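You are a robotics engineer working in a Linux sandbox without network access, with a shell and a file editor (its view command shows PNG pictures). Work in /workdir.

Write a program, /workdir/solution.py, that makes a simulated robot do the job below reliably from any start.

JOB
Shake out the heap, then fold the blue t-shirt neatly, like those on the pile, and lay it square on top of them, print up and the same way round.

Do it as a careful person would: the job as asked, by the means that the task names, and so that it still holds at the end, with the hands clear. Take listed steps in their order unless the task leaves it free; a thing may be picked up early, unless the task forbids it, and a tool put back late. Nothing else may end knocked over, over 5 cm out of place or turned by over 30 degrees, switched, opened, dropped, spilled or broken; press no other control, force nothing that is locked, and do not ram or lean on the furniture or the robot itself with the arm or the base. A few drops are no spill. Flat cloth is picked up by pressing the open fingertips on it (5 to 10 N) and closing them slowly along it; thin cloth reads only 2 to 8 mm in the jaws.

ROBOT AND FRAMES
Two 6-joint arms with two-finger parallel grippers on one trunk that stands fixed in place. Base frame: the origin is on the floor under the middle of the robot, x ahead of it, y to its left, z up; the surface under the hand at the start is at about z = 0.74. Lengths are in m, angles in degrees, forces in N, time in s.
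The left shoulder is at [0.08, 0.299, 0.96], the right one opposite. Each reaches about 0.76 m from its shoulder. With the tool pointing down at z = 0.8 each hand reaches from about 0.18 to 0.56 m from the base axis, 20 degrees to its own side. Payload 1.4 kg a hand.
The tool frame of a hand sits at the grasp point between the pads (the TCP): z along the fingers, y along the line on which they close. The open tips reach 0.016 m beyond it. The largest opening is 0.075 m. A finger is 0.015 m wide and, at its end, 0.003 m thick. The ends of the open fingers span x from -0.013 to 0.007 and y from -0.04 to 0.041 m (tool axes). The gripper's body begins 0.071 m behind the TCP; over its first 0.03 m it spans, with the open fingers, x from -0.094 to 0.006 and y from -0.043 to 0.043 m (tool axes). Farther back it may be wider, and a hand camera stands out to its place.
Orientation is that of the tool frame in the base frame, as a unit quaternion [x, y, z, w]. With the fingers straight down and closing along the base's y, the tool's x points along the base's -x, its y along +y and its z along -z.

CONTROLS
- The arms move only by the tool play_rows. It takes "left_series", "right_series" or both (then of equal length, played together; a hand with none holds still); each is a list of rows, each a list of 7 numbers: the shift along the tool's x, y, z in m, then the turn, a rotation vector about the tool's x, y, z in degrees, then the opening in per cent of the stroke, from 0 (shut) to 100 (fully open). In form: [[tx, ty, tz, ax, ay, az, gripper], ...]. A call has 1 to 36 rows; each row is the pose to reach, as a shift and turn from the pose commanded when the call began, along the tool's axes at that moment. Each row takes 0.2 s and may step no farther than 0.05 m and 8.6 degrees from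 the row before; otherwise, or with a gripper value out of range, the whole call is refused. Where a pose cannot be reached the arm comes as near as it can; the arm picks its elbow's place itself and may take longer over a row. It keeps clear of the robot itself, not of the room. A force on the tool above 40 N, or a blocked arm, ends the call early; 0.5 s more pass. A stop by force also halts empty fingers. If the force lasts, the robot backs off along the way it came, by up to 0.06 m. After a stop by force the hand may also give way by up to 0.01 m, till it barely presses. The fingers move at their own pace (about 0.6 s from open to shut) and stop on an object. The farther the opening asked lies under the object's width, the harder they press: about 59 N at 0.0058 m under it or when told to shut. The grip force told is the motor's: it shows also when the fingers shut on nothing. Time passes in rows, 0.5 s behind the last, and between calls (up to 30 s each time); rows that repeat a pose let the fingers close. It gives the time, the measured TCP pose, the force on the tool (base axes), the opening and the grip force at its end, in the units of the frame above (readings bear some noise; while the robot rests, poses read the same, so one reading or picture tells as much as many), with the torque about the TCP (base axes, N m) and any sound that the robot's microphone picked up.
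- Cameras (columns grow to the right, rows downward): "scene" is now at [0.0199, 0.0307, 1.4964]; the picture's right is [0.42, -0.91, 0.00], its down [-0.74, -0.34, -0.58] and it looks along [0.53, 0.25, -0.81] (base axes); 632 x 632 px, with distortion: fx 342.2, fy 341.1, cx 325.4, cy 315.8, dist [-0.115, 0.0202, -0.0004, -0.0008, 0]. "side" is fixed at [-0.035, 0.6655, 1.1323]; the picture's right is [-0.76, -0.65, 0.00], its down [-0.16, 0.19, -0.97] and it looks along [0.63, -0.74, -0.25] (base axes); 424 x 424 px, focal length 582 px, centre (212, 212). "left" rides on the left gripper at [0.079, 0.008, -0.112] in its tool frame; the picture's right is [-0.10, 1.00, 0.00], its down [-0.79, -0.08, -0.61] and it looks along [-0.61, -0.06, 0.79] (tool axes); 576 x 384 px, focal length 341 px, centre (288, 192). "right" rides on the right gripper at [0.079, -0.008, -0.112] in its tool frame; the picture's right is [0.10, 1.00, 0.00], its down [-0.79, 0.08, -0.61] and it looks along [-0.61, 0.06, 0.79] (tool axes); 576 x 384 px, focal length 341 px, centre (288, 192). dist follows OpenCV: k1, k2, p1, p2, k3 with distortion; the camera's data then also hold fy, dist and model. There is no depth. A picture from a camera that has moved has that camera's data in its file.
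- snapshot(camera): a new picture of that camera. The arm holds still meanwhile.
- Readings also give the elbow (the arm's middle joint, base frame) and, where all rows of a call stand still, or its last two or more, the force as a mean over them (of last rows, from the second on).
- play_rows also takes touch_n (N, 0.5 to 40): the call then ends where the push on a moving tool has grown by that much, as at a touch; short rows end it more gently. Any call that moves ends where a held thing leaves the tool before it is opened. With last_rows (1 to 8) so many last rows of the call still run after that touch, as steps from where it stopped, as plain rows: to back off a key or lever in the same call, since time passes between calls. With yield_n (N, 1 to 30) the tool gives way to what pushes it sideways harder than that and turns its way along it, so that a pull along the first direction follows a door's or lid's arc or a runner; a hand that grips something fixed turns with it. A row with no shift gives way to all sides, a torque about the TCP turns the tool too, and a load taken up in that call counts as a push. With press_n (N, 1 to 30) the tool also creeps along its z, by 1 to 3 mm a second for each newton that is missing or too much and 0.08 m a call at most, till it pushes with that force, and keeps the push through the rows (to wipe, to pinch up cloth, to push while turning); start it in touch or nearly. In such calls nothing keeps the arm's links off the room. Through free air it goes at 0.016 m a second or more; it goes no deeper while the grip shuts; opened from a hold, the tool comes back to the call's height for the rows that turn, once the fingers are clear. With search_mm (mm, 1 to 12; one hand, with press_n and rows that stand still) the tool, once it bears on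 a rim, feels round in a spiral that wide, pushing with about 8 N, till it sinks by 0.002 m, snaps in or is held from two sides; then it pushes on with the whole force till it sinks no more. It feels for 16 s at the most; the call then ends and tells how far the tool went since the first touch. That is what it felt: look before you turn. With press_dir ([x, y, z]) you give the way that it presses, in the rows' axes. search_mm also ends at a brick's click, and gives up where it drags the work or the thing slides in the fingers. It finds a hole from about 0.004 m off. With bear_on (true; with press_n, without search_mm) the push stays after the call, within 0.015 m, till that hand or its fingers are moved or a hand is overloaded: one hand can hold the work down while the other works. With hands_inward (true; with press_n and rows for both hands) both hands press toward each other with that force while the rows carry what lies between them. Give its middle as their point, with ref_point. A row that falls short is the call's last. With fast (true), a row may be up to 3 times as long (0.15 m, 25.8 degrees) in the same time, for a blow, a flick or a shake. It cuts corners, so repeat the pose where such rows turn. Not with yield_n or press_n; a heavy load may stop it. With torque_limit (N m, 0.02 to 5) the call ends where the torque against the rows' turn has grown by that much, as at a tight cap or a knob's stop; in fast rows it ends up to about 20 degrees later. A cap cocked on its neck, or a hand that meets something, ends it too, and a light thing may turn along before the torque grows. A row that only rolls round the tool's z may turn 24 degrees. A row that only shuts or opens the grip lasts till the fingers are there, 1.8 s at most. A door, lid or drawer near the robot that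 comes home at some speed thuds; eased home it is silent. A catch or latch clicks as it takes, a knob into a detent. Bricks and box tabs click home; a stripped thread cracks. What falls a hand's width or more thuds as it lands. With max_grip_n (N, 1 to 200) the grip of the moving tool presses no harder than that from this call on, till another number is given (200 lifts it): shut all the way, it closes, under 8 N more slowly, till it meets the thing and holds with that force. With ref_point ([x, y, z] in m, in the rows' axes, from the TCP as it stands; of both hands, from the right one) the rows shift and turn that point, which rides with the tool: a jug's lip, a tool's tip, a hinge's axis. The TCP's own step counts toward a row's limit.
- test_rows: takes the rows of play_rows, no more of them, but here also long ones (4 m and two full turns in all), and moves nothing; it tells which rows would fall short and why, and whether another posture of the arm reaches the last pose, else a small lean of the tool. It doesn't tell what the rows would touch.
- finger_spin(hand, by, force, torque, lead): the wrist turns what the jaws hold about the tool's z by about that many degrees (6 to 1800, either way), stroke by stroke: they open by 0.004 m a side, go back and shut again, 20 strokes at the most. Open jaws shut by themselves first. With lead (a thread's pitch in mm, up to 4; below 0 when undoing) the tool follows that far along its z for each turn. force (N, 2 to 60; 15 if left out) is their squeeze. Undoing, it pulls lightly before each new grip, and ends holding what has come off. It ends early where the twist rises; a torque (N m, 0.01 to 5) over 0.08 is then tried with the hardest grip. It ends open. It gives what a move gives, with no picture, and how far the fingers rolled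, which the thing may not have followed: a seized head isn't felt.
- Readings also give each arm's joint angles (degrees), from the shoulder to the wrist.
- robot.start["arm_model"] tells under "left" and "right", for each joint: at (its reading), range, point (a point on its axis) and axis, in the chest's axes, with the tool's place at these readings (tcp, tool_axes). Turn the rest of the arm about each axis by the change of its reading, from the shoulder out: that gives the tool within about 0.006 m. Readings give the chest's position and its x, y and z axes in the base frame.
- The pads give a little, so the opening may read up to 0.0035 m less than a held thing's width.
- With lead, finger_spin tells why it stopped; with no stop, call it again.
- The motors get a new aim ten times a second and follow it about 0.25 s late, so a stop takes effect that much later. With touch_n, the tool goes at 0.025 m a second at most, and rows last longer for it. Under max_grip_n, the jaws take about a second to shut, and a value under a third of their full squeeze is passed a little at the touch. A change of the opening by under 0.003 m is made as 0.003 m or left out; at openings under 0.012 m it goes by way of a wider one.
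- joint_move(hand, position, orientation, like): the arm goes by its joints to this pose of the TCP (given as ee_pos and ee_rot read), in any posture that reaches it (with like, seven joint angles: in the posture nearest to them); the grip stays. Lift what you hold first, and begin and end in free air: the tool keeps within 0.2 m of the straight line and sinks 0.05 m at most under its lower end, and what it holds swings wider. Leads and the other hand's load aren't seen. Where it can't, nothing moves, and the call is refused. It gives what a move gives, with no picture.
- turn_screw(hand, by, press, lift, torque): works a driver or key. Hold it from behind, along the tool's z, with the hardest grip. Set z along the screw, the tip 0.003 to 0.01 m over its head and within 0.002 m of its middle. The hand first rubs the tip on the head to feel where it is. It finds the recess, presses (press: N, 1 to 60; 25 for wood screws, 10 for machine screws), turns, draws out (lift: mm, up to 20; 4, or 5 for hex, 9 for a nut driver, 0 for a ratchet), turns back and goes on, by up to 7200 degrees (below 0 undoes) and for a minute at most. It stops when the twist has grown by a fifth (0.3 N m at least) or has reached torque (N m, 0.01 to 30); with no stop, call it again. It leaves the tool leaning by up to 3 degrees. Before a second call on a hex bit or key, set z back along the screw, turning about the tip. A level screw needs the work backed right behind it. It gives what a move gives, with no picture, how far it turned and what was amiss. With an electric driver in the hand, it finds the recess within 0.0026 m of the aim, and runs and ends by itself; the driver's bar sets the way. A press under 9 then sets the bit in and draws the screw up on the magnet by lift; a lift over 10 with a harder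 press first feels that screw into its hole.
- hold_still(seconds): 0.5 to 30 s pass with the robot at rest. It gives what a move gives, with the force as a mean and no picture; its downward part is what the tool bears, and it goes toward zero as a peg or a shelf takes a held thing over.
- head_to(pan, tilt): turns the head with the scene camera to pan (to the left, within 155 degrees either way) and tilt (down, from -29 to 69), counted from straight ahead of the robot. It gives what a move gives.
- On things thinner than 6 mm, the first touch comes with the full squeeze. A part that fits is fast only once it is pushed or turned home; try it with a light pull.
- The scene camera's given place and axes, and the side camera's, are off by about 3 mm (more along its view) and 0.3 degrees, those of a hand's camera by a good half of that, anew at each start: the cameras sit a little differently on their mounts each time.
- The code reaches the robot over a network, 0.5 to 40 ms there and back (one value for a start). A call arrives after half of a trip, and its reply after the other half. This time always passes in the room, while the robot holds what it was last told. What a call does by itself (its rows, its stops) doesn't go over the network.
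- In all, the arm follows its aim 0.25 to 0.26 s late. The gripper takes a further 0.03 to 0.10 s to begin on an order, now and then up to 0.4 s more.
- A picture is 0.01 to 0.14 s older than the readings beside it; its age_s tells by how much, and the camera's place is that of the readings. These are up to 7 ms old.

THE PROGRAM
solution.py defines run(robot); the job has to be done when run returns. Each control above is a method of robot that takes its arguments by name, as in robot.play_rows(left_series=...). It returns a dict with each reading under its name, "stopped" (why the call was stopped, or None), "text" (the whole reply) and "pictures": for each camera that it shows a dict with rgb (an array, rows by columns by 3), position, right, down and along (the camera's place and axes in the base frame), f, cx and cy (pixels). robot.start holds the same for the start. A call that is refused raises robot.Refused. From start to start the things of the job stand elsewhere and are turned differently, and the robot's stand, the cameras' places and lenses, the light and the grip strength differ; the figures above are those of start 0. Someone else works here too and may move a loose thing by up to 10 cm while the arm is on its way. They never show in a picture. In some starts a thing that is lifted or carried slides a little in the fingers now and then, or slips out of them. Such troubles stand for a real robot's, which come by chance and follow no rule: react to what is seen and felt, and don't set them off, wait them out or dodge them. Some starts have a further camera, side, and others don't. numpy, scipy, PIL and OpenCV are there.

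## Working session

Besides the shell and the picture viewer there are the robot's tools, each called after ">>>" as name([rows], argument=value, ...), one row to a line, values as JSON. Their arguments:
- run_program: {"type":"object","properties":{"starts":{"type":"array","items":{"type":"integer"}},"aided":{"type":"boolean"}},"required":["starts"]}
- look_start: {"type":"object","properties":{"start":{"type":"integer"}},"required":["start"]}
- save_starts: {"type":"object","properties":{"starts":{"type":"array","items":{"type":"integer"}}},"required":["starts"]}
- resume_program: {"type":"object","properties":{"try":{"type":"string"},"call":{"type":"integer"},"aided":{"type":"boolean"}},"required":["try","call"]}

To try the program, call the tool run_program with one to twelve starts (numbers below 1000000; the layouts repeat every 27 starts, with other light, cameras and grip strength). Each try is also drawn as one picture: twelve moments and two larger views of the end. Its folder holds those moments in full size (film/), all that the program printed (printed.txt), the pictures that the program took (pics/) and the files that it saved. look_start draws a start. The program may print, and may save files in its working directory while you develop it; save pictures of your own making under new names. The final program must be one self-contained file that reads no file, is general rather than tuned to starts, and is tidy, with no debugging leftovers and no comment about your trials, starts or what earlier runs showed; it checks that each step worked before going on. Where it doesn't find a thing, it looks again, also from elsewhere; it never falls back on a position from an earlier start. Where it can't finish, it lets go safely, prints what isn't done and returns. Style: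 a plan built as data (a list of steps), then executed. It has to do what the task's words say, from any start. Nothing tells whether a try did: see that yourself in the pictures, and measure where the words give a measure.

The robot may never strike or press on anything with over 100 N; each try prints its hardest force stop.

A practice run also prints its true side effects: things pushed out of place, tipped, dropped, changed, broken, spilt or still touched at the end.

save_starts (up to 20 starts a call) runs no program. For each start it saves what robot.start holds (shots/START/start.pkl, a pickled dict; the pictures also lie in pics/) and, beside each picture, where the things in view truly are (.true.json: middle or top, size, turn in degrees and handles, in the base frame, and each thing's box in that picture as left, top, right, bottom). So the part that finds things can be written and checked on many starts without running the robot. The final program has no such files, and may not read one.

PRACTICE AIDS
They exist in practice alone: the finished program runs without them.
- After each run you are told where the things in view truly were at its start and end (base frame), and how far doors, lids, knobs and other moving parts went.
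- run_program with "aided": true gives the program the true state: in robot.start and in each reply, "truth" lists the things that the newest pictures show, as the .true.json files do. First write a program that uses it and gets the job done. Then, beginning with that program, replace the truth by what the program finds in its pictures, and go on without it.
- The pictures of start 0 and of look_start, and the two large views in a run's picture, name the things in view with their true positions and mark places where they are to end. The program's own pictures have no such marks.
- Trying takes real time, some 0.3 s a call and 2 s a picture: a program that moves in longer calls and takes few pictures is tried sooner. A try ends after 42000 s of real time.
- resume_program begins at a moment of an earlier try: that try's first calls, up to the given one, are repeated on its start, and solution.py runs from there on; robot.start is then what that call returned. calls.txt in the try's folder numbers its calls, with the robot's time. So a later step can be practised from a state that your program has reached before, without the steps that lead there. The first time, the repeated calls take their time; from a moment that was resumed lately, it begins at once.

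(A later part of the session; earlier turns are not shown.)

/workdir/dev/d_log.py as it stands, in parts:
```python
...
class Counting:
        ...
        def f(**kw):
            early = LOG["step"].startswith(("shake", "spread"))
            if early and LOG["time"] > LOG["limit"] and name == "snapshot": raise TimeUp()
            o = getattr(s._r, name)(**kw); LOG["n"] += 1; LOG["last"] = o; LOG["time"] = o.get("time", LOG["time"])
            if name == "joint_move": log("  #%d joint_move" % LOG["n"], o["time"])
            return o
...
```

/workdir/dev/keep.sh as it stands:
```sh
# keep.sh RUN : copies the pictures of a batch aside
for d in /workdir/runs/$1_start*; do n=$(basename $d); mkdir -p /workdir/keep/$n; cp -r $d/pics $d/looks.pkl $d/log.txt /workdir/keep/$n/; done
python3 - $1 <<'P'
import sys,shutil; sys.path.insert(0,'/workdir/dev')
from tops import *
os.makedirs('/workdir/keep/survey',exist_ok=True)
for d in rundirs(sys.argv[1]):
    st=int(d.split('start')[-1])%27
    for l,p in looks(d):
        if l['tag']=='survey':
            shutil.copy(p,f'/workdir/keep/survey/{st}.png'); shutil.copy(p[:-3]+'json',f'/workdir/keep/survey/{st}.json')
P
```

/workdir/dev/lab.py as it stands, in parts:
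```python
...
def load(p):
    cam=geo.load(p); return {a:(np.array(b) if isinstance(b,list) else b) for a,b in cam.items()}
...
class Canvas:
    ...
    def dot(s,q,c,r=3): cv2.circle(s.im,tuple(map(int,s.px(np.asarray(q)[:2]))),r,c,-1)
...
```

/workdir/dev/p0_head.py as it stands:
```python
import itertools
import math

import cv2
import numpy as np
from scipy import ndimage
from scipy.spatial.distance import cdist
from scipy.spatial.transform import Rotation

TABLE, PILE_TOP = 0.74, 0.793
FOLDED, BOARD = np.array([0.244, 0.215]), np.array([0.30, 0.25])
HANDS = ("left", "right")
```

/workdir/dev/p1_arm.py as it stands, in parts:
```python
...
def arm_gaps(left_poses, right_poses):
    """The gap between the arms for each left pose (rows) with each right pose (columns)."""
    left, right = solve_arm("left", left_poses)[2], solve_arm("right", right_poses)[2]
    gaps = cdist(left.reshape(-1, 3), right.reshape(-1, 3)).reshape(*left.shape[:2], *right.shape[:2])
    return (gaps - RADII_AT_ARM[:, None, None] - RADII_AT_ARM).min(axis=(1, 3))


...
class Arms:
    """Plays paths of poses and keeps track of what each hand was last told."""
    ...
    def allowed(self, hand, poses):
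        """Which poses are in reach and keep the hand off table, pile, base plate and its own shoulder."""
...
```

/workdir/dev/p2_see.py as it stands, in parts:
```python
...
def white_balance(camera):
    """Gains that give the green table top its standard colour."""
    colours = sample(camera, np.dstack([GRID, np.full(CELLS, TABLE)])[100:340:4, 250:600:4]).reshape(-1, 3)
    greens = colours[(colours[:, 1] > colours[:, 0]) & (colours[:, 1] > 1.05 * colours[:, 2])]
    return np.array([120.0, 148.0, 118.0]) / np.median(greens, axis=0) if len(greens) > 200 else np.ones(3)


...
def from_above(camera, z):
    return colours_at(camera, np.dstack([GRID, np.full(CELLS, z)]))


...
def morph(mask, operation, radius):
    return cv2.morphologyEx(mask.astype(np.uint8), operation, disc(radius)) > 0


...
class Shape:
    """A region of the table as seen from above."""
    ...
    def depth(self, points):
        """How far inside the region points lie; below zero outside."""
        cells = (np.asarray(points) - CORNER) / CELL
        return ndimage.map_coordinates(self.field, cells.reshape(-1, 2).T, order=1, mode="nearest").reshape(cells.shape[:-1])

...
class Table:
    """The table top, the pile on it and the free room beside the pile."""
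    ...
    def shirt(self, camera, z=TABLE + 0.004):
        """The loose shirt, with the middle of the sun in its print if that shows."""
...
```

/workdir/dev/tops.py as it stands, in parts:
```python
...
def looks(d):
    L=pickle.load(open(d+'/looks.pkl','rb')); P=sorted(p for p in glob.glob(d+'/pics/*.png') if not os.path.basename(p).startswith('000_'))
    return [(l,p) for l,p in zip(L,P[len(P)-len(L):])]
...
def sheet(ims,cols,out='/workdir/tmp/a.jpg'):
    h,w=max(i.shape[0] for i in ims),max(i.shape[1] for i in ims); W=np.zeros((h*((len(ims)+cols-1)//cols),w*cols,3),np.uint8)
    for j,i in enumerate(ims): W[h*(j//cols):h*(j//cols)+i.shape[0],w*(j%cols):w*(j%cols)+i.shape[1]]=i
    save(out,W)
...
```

View /workdir/tmp/a.jpg

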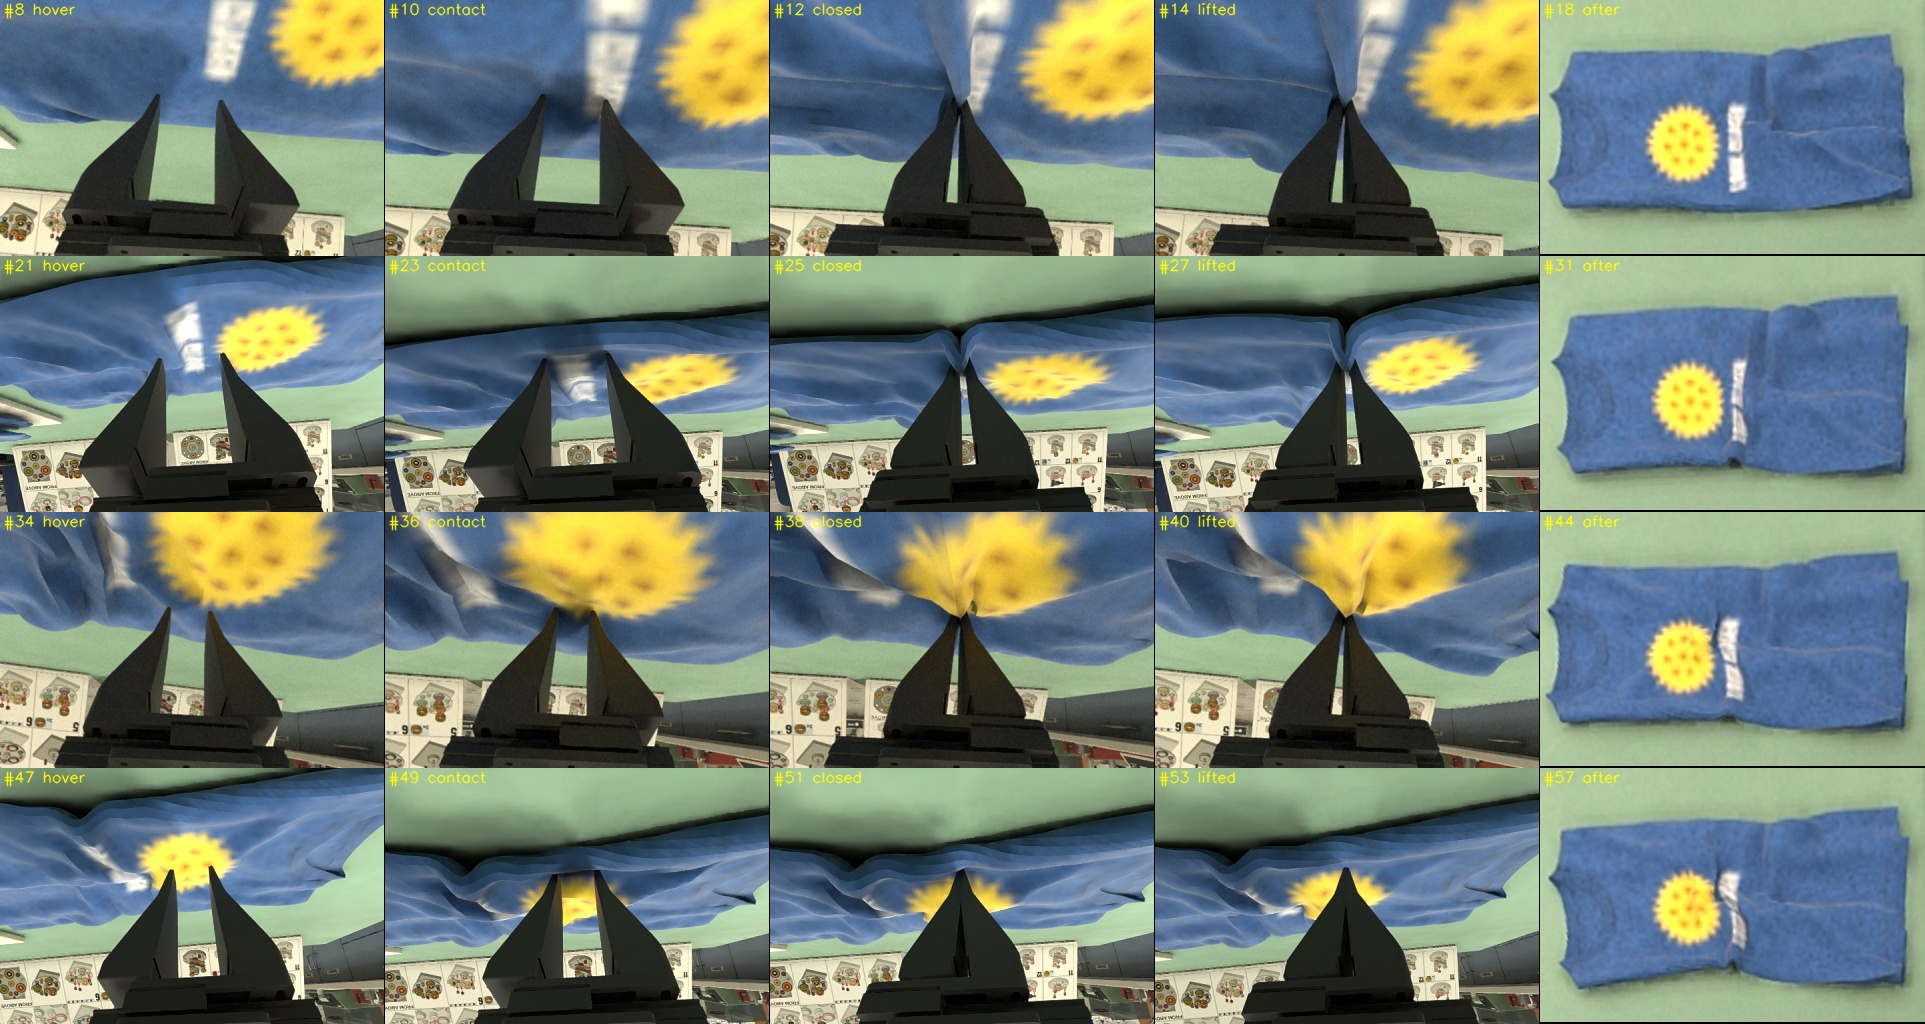

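```bash
cd /workdir && sh dev/keep.sh 019; cat > tmp/reg.py <<'E'
exec(open('/workdir/dev/lab.py').read())
from scipy.optimize import least_squares
def classes(rgb):
    r, g, b = np.moveaxis(rgb, -1, 0)
    blue=(b > 1.04 * g) & (b > 1.28 * r) & (b > 22)
    return {"blue": blue, "yellow": (r > 1.5 * b) & (g > 1.45 * b) & (r > 0.82 * g) & (r > 80),
            "white": (g < 1.1 * r) & (np.minimum(np.minimum(r, g), b) > 105), "green": (g > 1.1 * r) & (g > 1.06 * b) & (g > 35)}
def borders(camera):
    c=classes(cv2.GaussianBlur(camera['rgb'].astype(np.float32),(0,0),1.2)*white_balance(camera))
    def grown(m,k): return cv2.dilate(cv2.morphologyEx(m.astype(np.uint8),cv2.MORPH_OPEN,np.ones((7,7))),np.ones((k,k)))>0
    blue=grown(c['blue'],9); out={}
    for k in ('green','yellow','white'):
        rows,cols=np.nonzero(grown(c[k],3)&~grown(c[k],1)&grown(c['blue'],21))
        out[k]=np.c_[cols,rows][::3]
    return out,c
def locate(camera,tip,fields,zs,prior_z=0.004):
    B,c=borders(camera); rays={}
    axes=np.array([camera[k] for k in('right','down','along')])
    eye=camera['position']-tip
    for k,px in B.items():
        ray=np.c_[(px-[camera['cx'],camera['cy']])/camera['f'],np.ones(len(px))]@axes
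        d=np.linalg.norm((eye-ray*eye[2]/np.minimum(ray[:,2:],-1e-3))[:,:2],axis=1)
        rays[k]=(ray[d<0.2],0.002+0.03*d[d<0.2])
    def ground(x,k):
        R=Rotation.from_rotvec(x[3:]); e=R.apply(eye)+np.array([*tip[:2],TABLE+0.003])+x[:3]; ray=R.apply(rays[k][0])
        return (e+ray*(zs[k]-e[2])/np.minimum(ray[:,2:],-0.05))[:,:2]
    def res(x):
        gaps=np.concatenate([fields[k].depth(ground(x,k))/rays[k][1] for k in rays if len(rays[k][0])])
        return np.r_[np.sign(gaps)*np.sqrt(np.log1p(gaps**2))*np.sqrt(60/len(gaps)), x/[0.02,0.02,prior_z,0.06,0.06,0.06]]
    t=time.process_time(); f=least_squares(res,np.zeros(6),x_scale=[0.01]*3+[0.05]*3,diff_step=None,max_nfev=30)
    return f.x,f.cost,{k:(ground(f.x,k),ground(0*f.x,k)) for k in rays if len(rays[k][0])},B,time.process_time()-t
if __name__=='__main__':
    d='/workdir/runs/019_start0'; M=pickle.load(open(d+'/moves.pkl','rb')); ims=[]
    for l,p in looks(d):
        cam=load(p)
        if l['tag']=='survey': T=Table(cam)
        if l['tag'] in('strip','after'):
            scene=cam; sh=T.shirt(cam); c=from_above(cam,0.75)
            fields={'green':sh,'yellow':Shape(morph(c['yellow']&sh.mask,cv2.MORPH_CLOSE,0.004)),'white':Shape(morph(c['white']&(sh.field>0.01),cv2.MORPH_OPEN,0.003))}
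        if l['tag'] in('contact',):
            h='left' if 'left' in p else 'right'; m=[m for m in M if m['n']<l['n']][-1]; r=m['r']
            tip=np.array(r[h+'_ee_pos'])+Rotation.from_quat(r[h+'_ee_rot']).apply([0,0,0.016])
            x,cost,G,B,t=locate(cam,tip,fields,{'green':0.744,'yellow':0.75,'white':0.75})
            print(l['n'],h,'read',tip,'cmd',m['rows'][-1][h][:3],'off',(x[:3]*1000).round(1),np.degrees(x[3:]).round(1),'cost %.1f t %.2f'%(cost,t))
            cv=Canvas(scene,(0.27,0.6),(-0.1,0.3),0.001,0.748); im=cam['rgb'].copy()
            for k,col in zip(('green','yellow','white'),((255,0,0),(255,0,255),(0,0,0))):
                for q in G.get(k,[[],[]])[1]: cv.dot(q,(128,128,128),0)
                for q in G.get(k,[[]])[0]: cv.dot(q,col,1)
                for q in B[k]: cv2.circle(im,tuple(map(int,q)),1,col,-1)
            cv.dot(tip,(0,255,255)); cv.dot(tip+x[:3],(0,255,0))
            ims+= [cv2.resize(im,(480,320)),cv.im]
    sheet(ims,4)
E
python3 tmp/reg.py
```

```text
10 right read [0.459 0.09  0.751] cmd [0.456 0.081 0.72 ] off [ -1.  -16.4   0.1] [-2.2  4.4 -1.2] cost 12.6 t 0.02
23 left read [0.37  0.085 0.742] cmd [0.36  0.092 0.728] off [-4.1  1.9  1. ] [ 0.9 -0.7 -1.1] cost 55.4 t 0.01
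36 right read [0.46  0.164 0.758] cmd [0.453 0.149 0.716] off [ 13.3 -22.   -0.3] [-3.1  6.5 -0.4] cost 23.9 t 0.03
49 left read [0.372 0.159 0.743] cmd [0.359 0.164 0.728] off [-9.6  3.5  2.2] [ 2.5  1.  -2. ] cost 38.5 t 0.01
```

View /workdir/tmp/a.jpg

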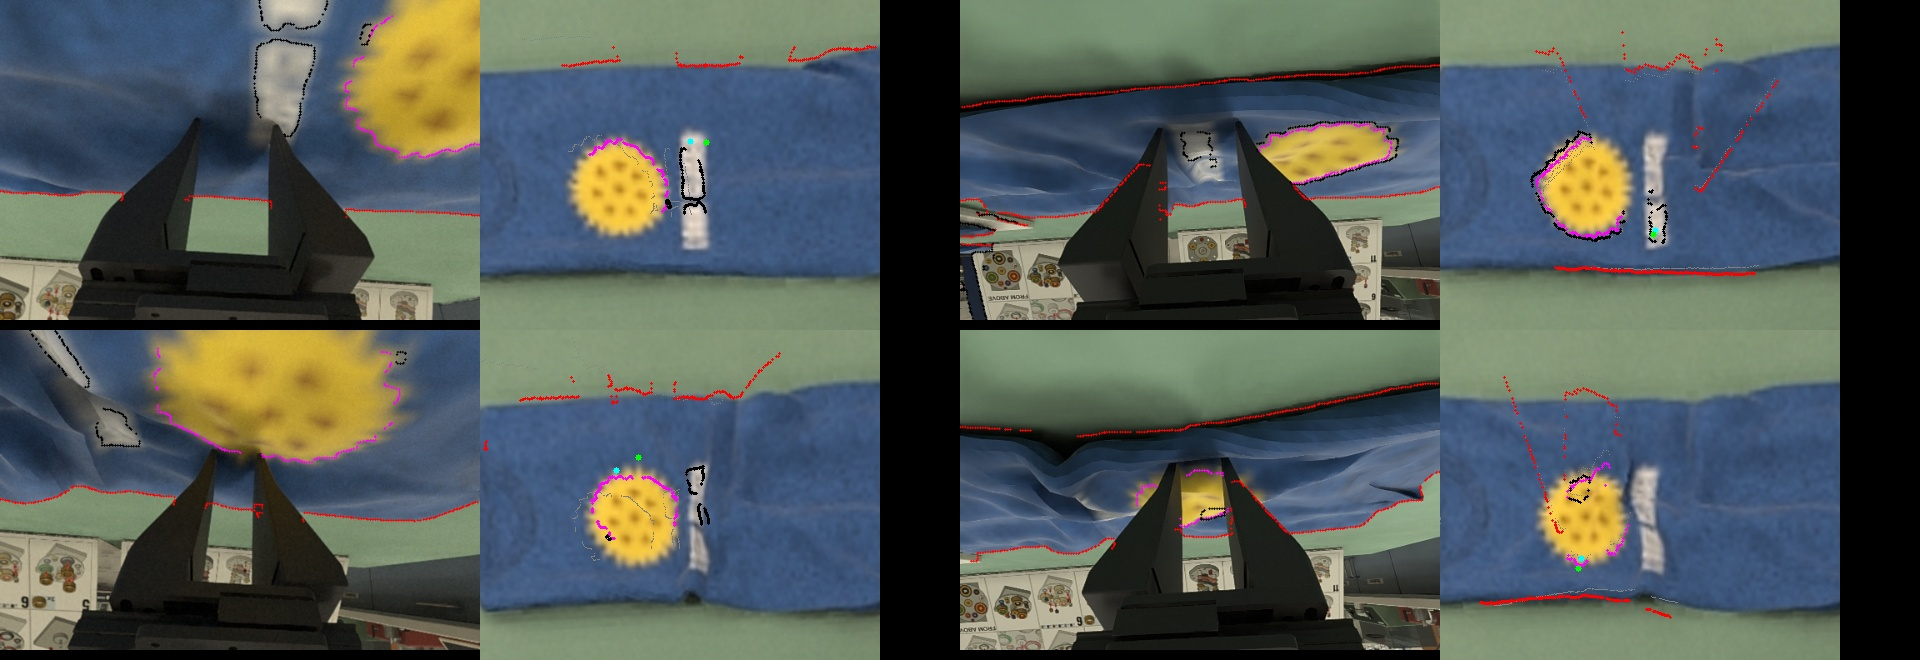

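```bash
cd /workdir && cat > tmp/k4.py <<'E'
exec(open('/workdir/dev/lab.py').read())
class R: start=pickle.load(open('/workdir/shots/0/start.pkl','rb'))
A=Arms(R)
for cx,cy in((0.436,0.088),(0.40,0.09),(0.47,0.09)):
  for span in (0.11,0.13):
    print('centre',cx,cy,'span',span)
    for ry in (0,15,30,45,60,75):
        rt=next((t for t in range(-15,60) if A.allowed('right',np.array([[cx+span/2,cy,0.735,ry,t,0.]]))[0]),None)
        if rt is None: continue
        r=np.array([[cx+span/2,cy,0.735,ry,rt+3,0.]])
        L=np.array([[cx-span/2,cy,0.73,0,t,0.] for t in (20,25,30,35,40,45)])
        print('  ry',ry,'rt',rt+3,(arm_gaps(L,r)[:,0]*1000).round(),(arm_gaps(L+[0,0,0.04,0,0,0],r)[:,0]*1000).round(),A.allowed('left',L))
E
python3 tmp/k4.py
```

```text
centre 0.436 0.088 span 0.11
  ry 0 rt 29 [-47. -31. -18. -19. -17. -13.] [-39. -30. -20. -13. -15. -16.] [ True  True  True  True  True False]
  ry 15 rt 26 [-35. -19.  -4.  -3.  -1.   3.] [-28. -18.  -8.   1.   2.   3.] [ True  True  True  True  True False]
  ry 30 rt 25 [-27. -11.   4.  20.  29.  33.] [-21. -10.  -0.   9.  19.  29.] [ True  True  True  True  True False]
  ry 45 rt 24 [-18.  -2.  13.  29.  45.  55.] [-12.  -3.   7.  18.  28.  38.] [ True  True  True  True  True False]
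  ry 60 rt 25 [-11.   5.  20.  36.  51.  61.] [-5.  4. 14. 25. 35. 44.] [ True  True  True  True  True False]
  ry 75 rt 27 [-1. 14. 30. 45. 59. 68.] [ 5. 13. 24. 34. 43. 53.] [ True  True  True  True  True False]
centre 0.436 0.088 span 0.13
  ry 0 rt 31 [-33. -25. -21. -16. -11.  -6.] [-33. -25. -14. -11. -10.  -9.] [ True  True  True  True  True False]
  ry 15 rt 28 [-21.  -5.   4.   8.  12.  17.] [-20. -11.  -0.  10.  12.  14.] [ True  True  True  True  True False]
  ry 30 rt 26 [-10.   6.  22.  36.  41.  46.] [-11.  -1.  10.  22.  35.  45.] [ True  True  True  True  True False]
  ry 45 rt 26 [-2. 14. 29. 45. 59. 68.] [-2.  7. 18. 30. 43. 53.] [ True  True  True  True  True False]
  ry 60 rt 27 [ 7. 22. 38. 53. 66. 75.] [ 6. 16. 27. 39. 51. 61.] [ True  True  True  True  True False]
  ry 75 rt 29 [18. 34. 49. 64. 75. 85.] [16. 26. 37. 49. 62. 71.] [ True  True  True  True  True False]
centre 0.4 0.09 span 0.11
  ry 0 rt 21 [-25. -29. -29. -25. -18. -10.] [-25. -28. -28. -26. -21. -17.] [ True False False False False False]
  ry 15 rt 20 [-17. -13. -11.  -7.  -2.   5.] [-18.  -7.  -4.  -2.   0.   3.] [ True False False False False False]
  ry 30 rt 19 [-12.   4.  18.  22.  27.  33.] [-13.  -2.  10.  24.  31.  34.] [ True False False False False False]
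  ry 45 rt 19 [-9.  7. 23. 39. 55. 63.] [-10.   1.  13.  27.  38.  48.] [ True False False False False False]
  ry 60 rt 19 [-5. 11. 27. 43. 58. 68.] [-7.  4. 17. 30. 42. 52.] [ True False False False False False]
  ry 75 rt 20 [-1. 15. 31. 47. 62. 70.] [-2.  9. 21. 35. 45. 55.] [ True False False False False False]
centre 0.4 0.09 span 0.13
  ry 0 rt 23 [-25. -21. -15.  -8.  -1.   7.] [-21. -17. -13.  -8.  -4.   1.] [False False False False False False]
  ry 15 rt 22 [-9. -5. -0.  6. 13. 20.] [-10.   2.   6.   9.  13.  16.] [False False False False False False]
  ry 30 rt 21 [ 3. 19. 29. 34. 40. 47.] [-4.  8. 21. 35. 42. 46.] [False False False False False False]
  ry 45 rt 21 [ 7. 23. 39. 55. 68. 77.] [ 1. 13. 25. 39. 53. 63.] [False False False False False False]
  ry 60 rt 21 [13. 29. 45. 60. 73. 83.] [ 6. 17. 30. 44. 58. 68.] [False False False False False False]
  ry 75 rt 22 [18. 34. 50. 66. 78. 88.] [11. 23. 36. 50. 64. 73.] [False False False False False False]
centre 0.47 0.09 span 0.11
  ry 0 rt 36 [-68. -52. -36. -25. -30. -31.] [-60. -52. -42. -33. -23. -13.] [ True  True  True  True  True False]
  ry 15 rt 32 [-53. -37. -21.  -5.   1.   3.] [-44. -35. -26. -16.  -7.   3.] [ True  True  True  True  True False]
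  ry 30 rt 31 [-41. -26. -10.   5.  20.  33.] [-32. -23. -14.  -5.   4.  14.] [ True  True  True  True  True False]
  ry 45 rt 31 [-28. -13.   2.  17.  32.  43.] [-20. -11.  -3.   7.  16.  25.] [ True  True  True  True  True False]
  ry 60 rt 32 [-14.   0.  15.  30.  44.  54.] [-6.  2. 11. 20. 29. 38.] [ True  True  True  True  True False]
  ry 75 rt 35 [ 3. 17. 32. 46. 58. 67.] [11. 19. 27. 36. 45. 54.] [ True  True  True  True  True False]
centre 0.47 0.09 span 0.13
  ry 0 rt 38 [-54. -38. -30. -27. -23. -18.] [-49. -40. -30. -28. -28. -27.] [ True  True  True  True  True False]
  ry 15 rt 34 [-38. -23.  -7.   3.   6.   9.] [-32. -23. -13.  -4.   6.   7.] [ True  True  True  True  True False]
  ry 30 rt 33 [-26. -11.   5.  20.  35.  44.] [-19. -10.  -1.   8.  18.  28.] [ True  True  True  True  True False]
  ry 45 rt 32 [-11.   4.  19.  34.  48.  57.] [-4.  5. 14. 23. 32. 42.] [ True  True  True  True  True False]
  ry 60 rt 34 [ 3. 18. 33. 47. 59. 68.] [10. 18. 27. 36. 45. 55.] [ True  True  True  True  True False]
  ry 75 rt 37 [22. 37. 51. 65. 74. 83.] [26. 33. 42. 52. 63. 72.] [ True  True  True  True  True False]
```

```bash
cd /workdir && python3 - <<'E'
import re
s=open('tmp/reg.py').read()
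s=s.replace('(g > 1.06 * b) & (g > 35)}','(g > 1.06 * b) & (g > 60)}')
s=s.replace("np.array([*tip[:2],TABLE+0.003])+x[:3]","np.array([*tip[:2],TABLE+0.003 if prior_z<0.005 else tip[2]])+x[:3]")
s=s.replace("in('contact',)","in('contact','hover')").replace("'white':0.75})","'white':0.75},0.004 if l['tag']=='contact' else 0.015)")
s=s.replace("cv2.resize(im,(480,320))","cv2.resize(im,(360,240))").replace("(-0.1,0.3),0.001,","(-0.1,0.3),0.0014,")
open('tmp/reg.py','w').write(s)
E
python3 tmp/reg.py
```

```text
8 right read [0.453 0.082 0.793] cmd [0.456 0.081 0.78 ] off [  0.7 -14.2  -6.7] [-3.2  4.2 -2.9] cost 6.2 t 0.02
10 right read [0.459 0.09  0.751] cmd [0.456 0.081 0.72 ] off [ -0.9 -16.3  -0. ] [-2.2  4.4 -1.1] cost 12.8 t 0.01
21 left read [0.361 0.09  0.785] cmd [0.36  0.092 0.78 ] off [ 3.5 -1.5  2.8] [0.8 0.2 1. ] cost 35.4 t 0.01
23 left read [0.37  0.085 0.742] cmd [0.36  0.092 0.728] off [-2.4  1.8  0.6] [ 1.  -0.6 -1.1] cost 48.4 t 0.01
34 right read [0.449 0.148 0.78 ] cmd [0.453 0.149 0.78 ] off [  3.6 -15.4 -13.7] [-2.5  4.7 -0.9] cost 16.5 t 0.01
36 right read [0.46  0.164 0.758] cmd [0.453 0.149 0.716] off [ 13.2 -22.   -0.4] [-3.1  6.5 -0.4] cost 23.8 t 0.02
47 left read [0.358 0.164 0.784] cmd [0.359 0.164 0.78 ] off [2.7 0.5 5.4] [1.4 2.5 1.3] cost 27.5 t 0.02
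49 left read [0.372 0.159 0.743] cmd [0.359 0.164 0.728] off [-9.   4.9  2.3] [ 2.6  1.3 -3. ] cost 20.4 t 0.01
```

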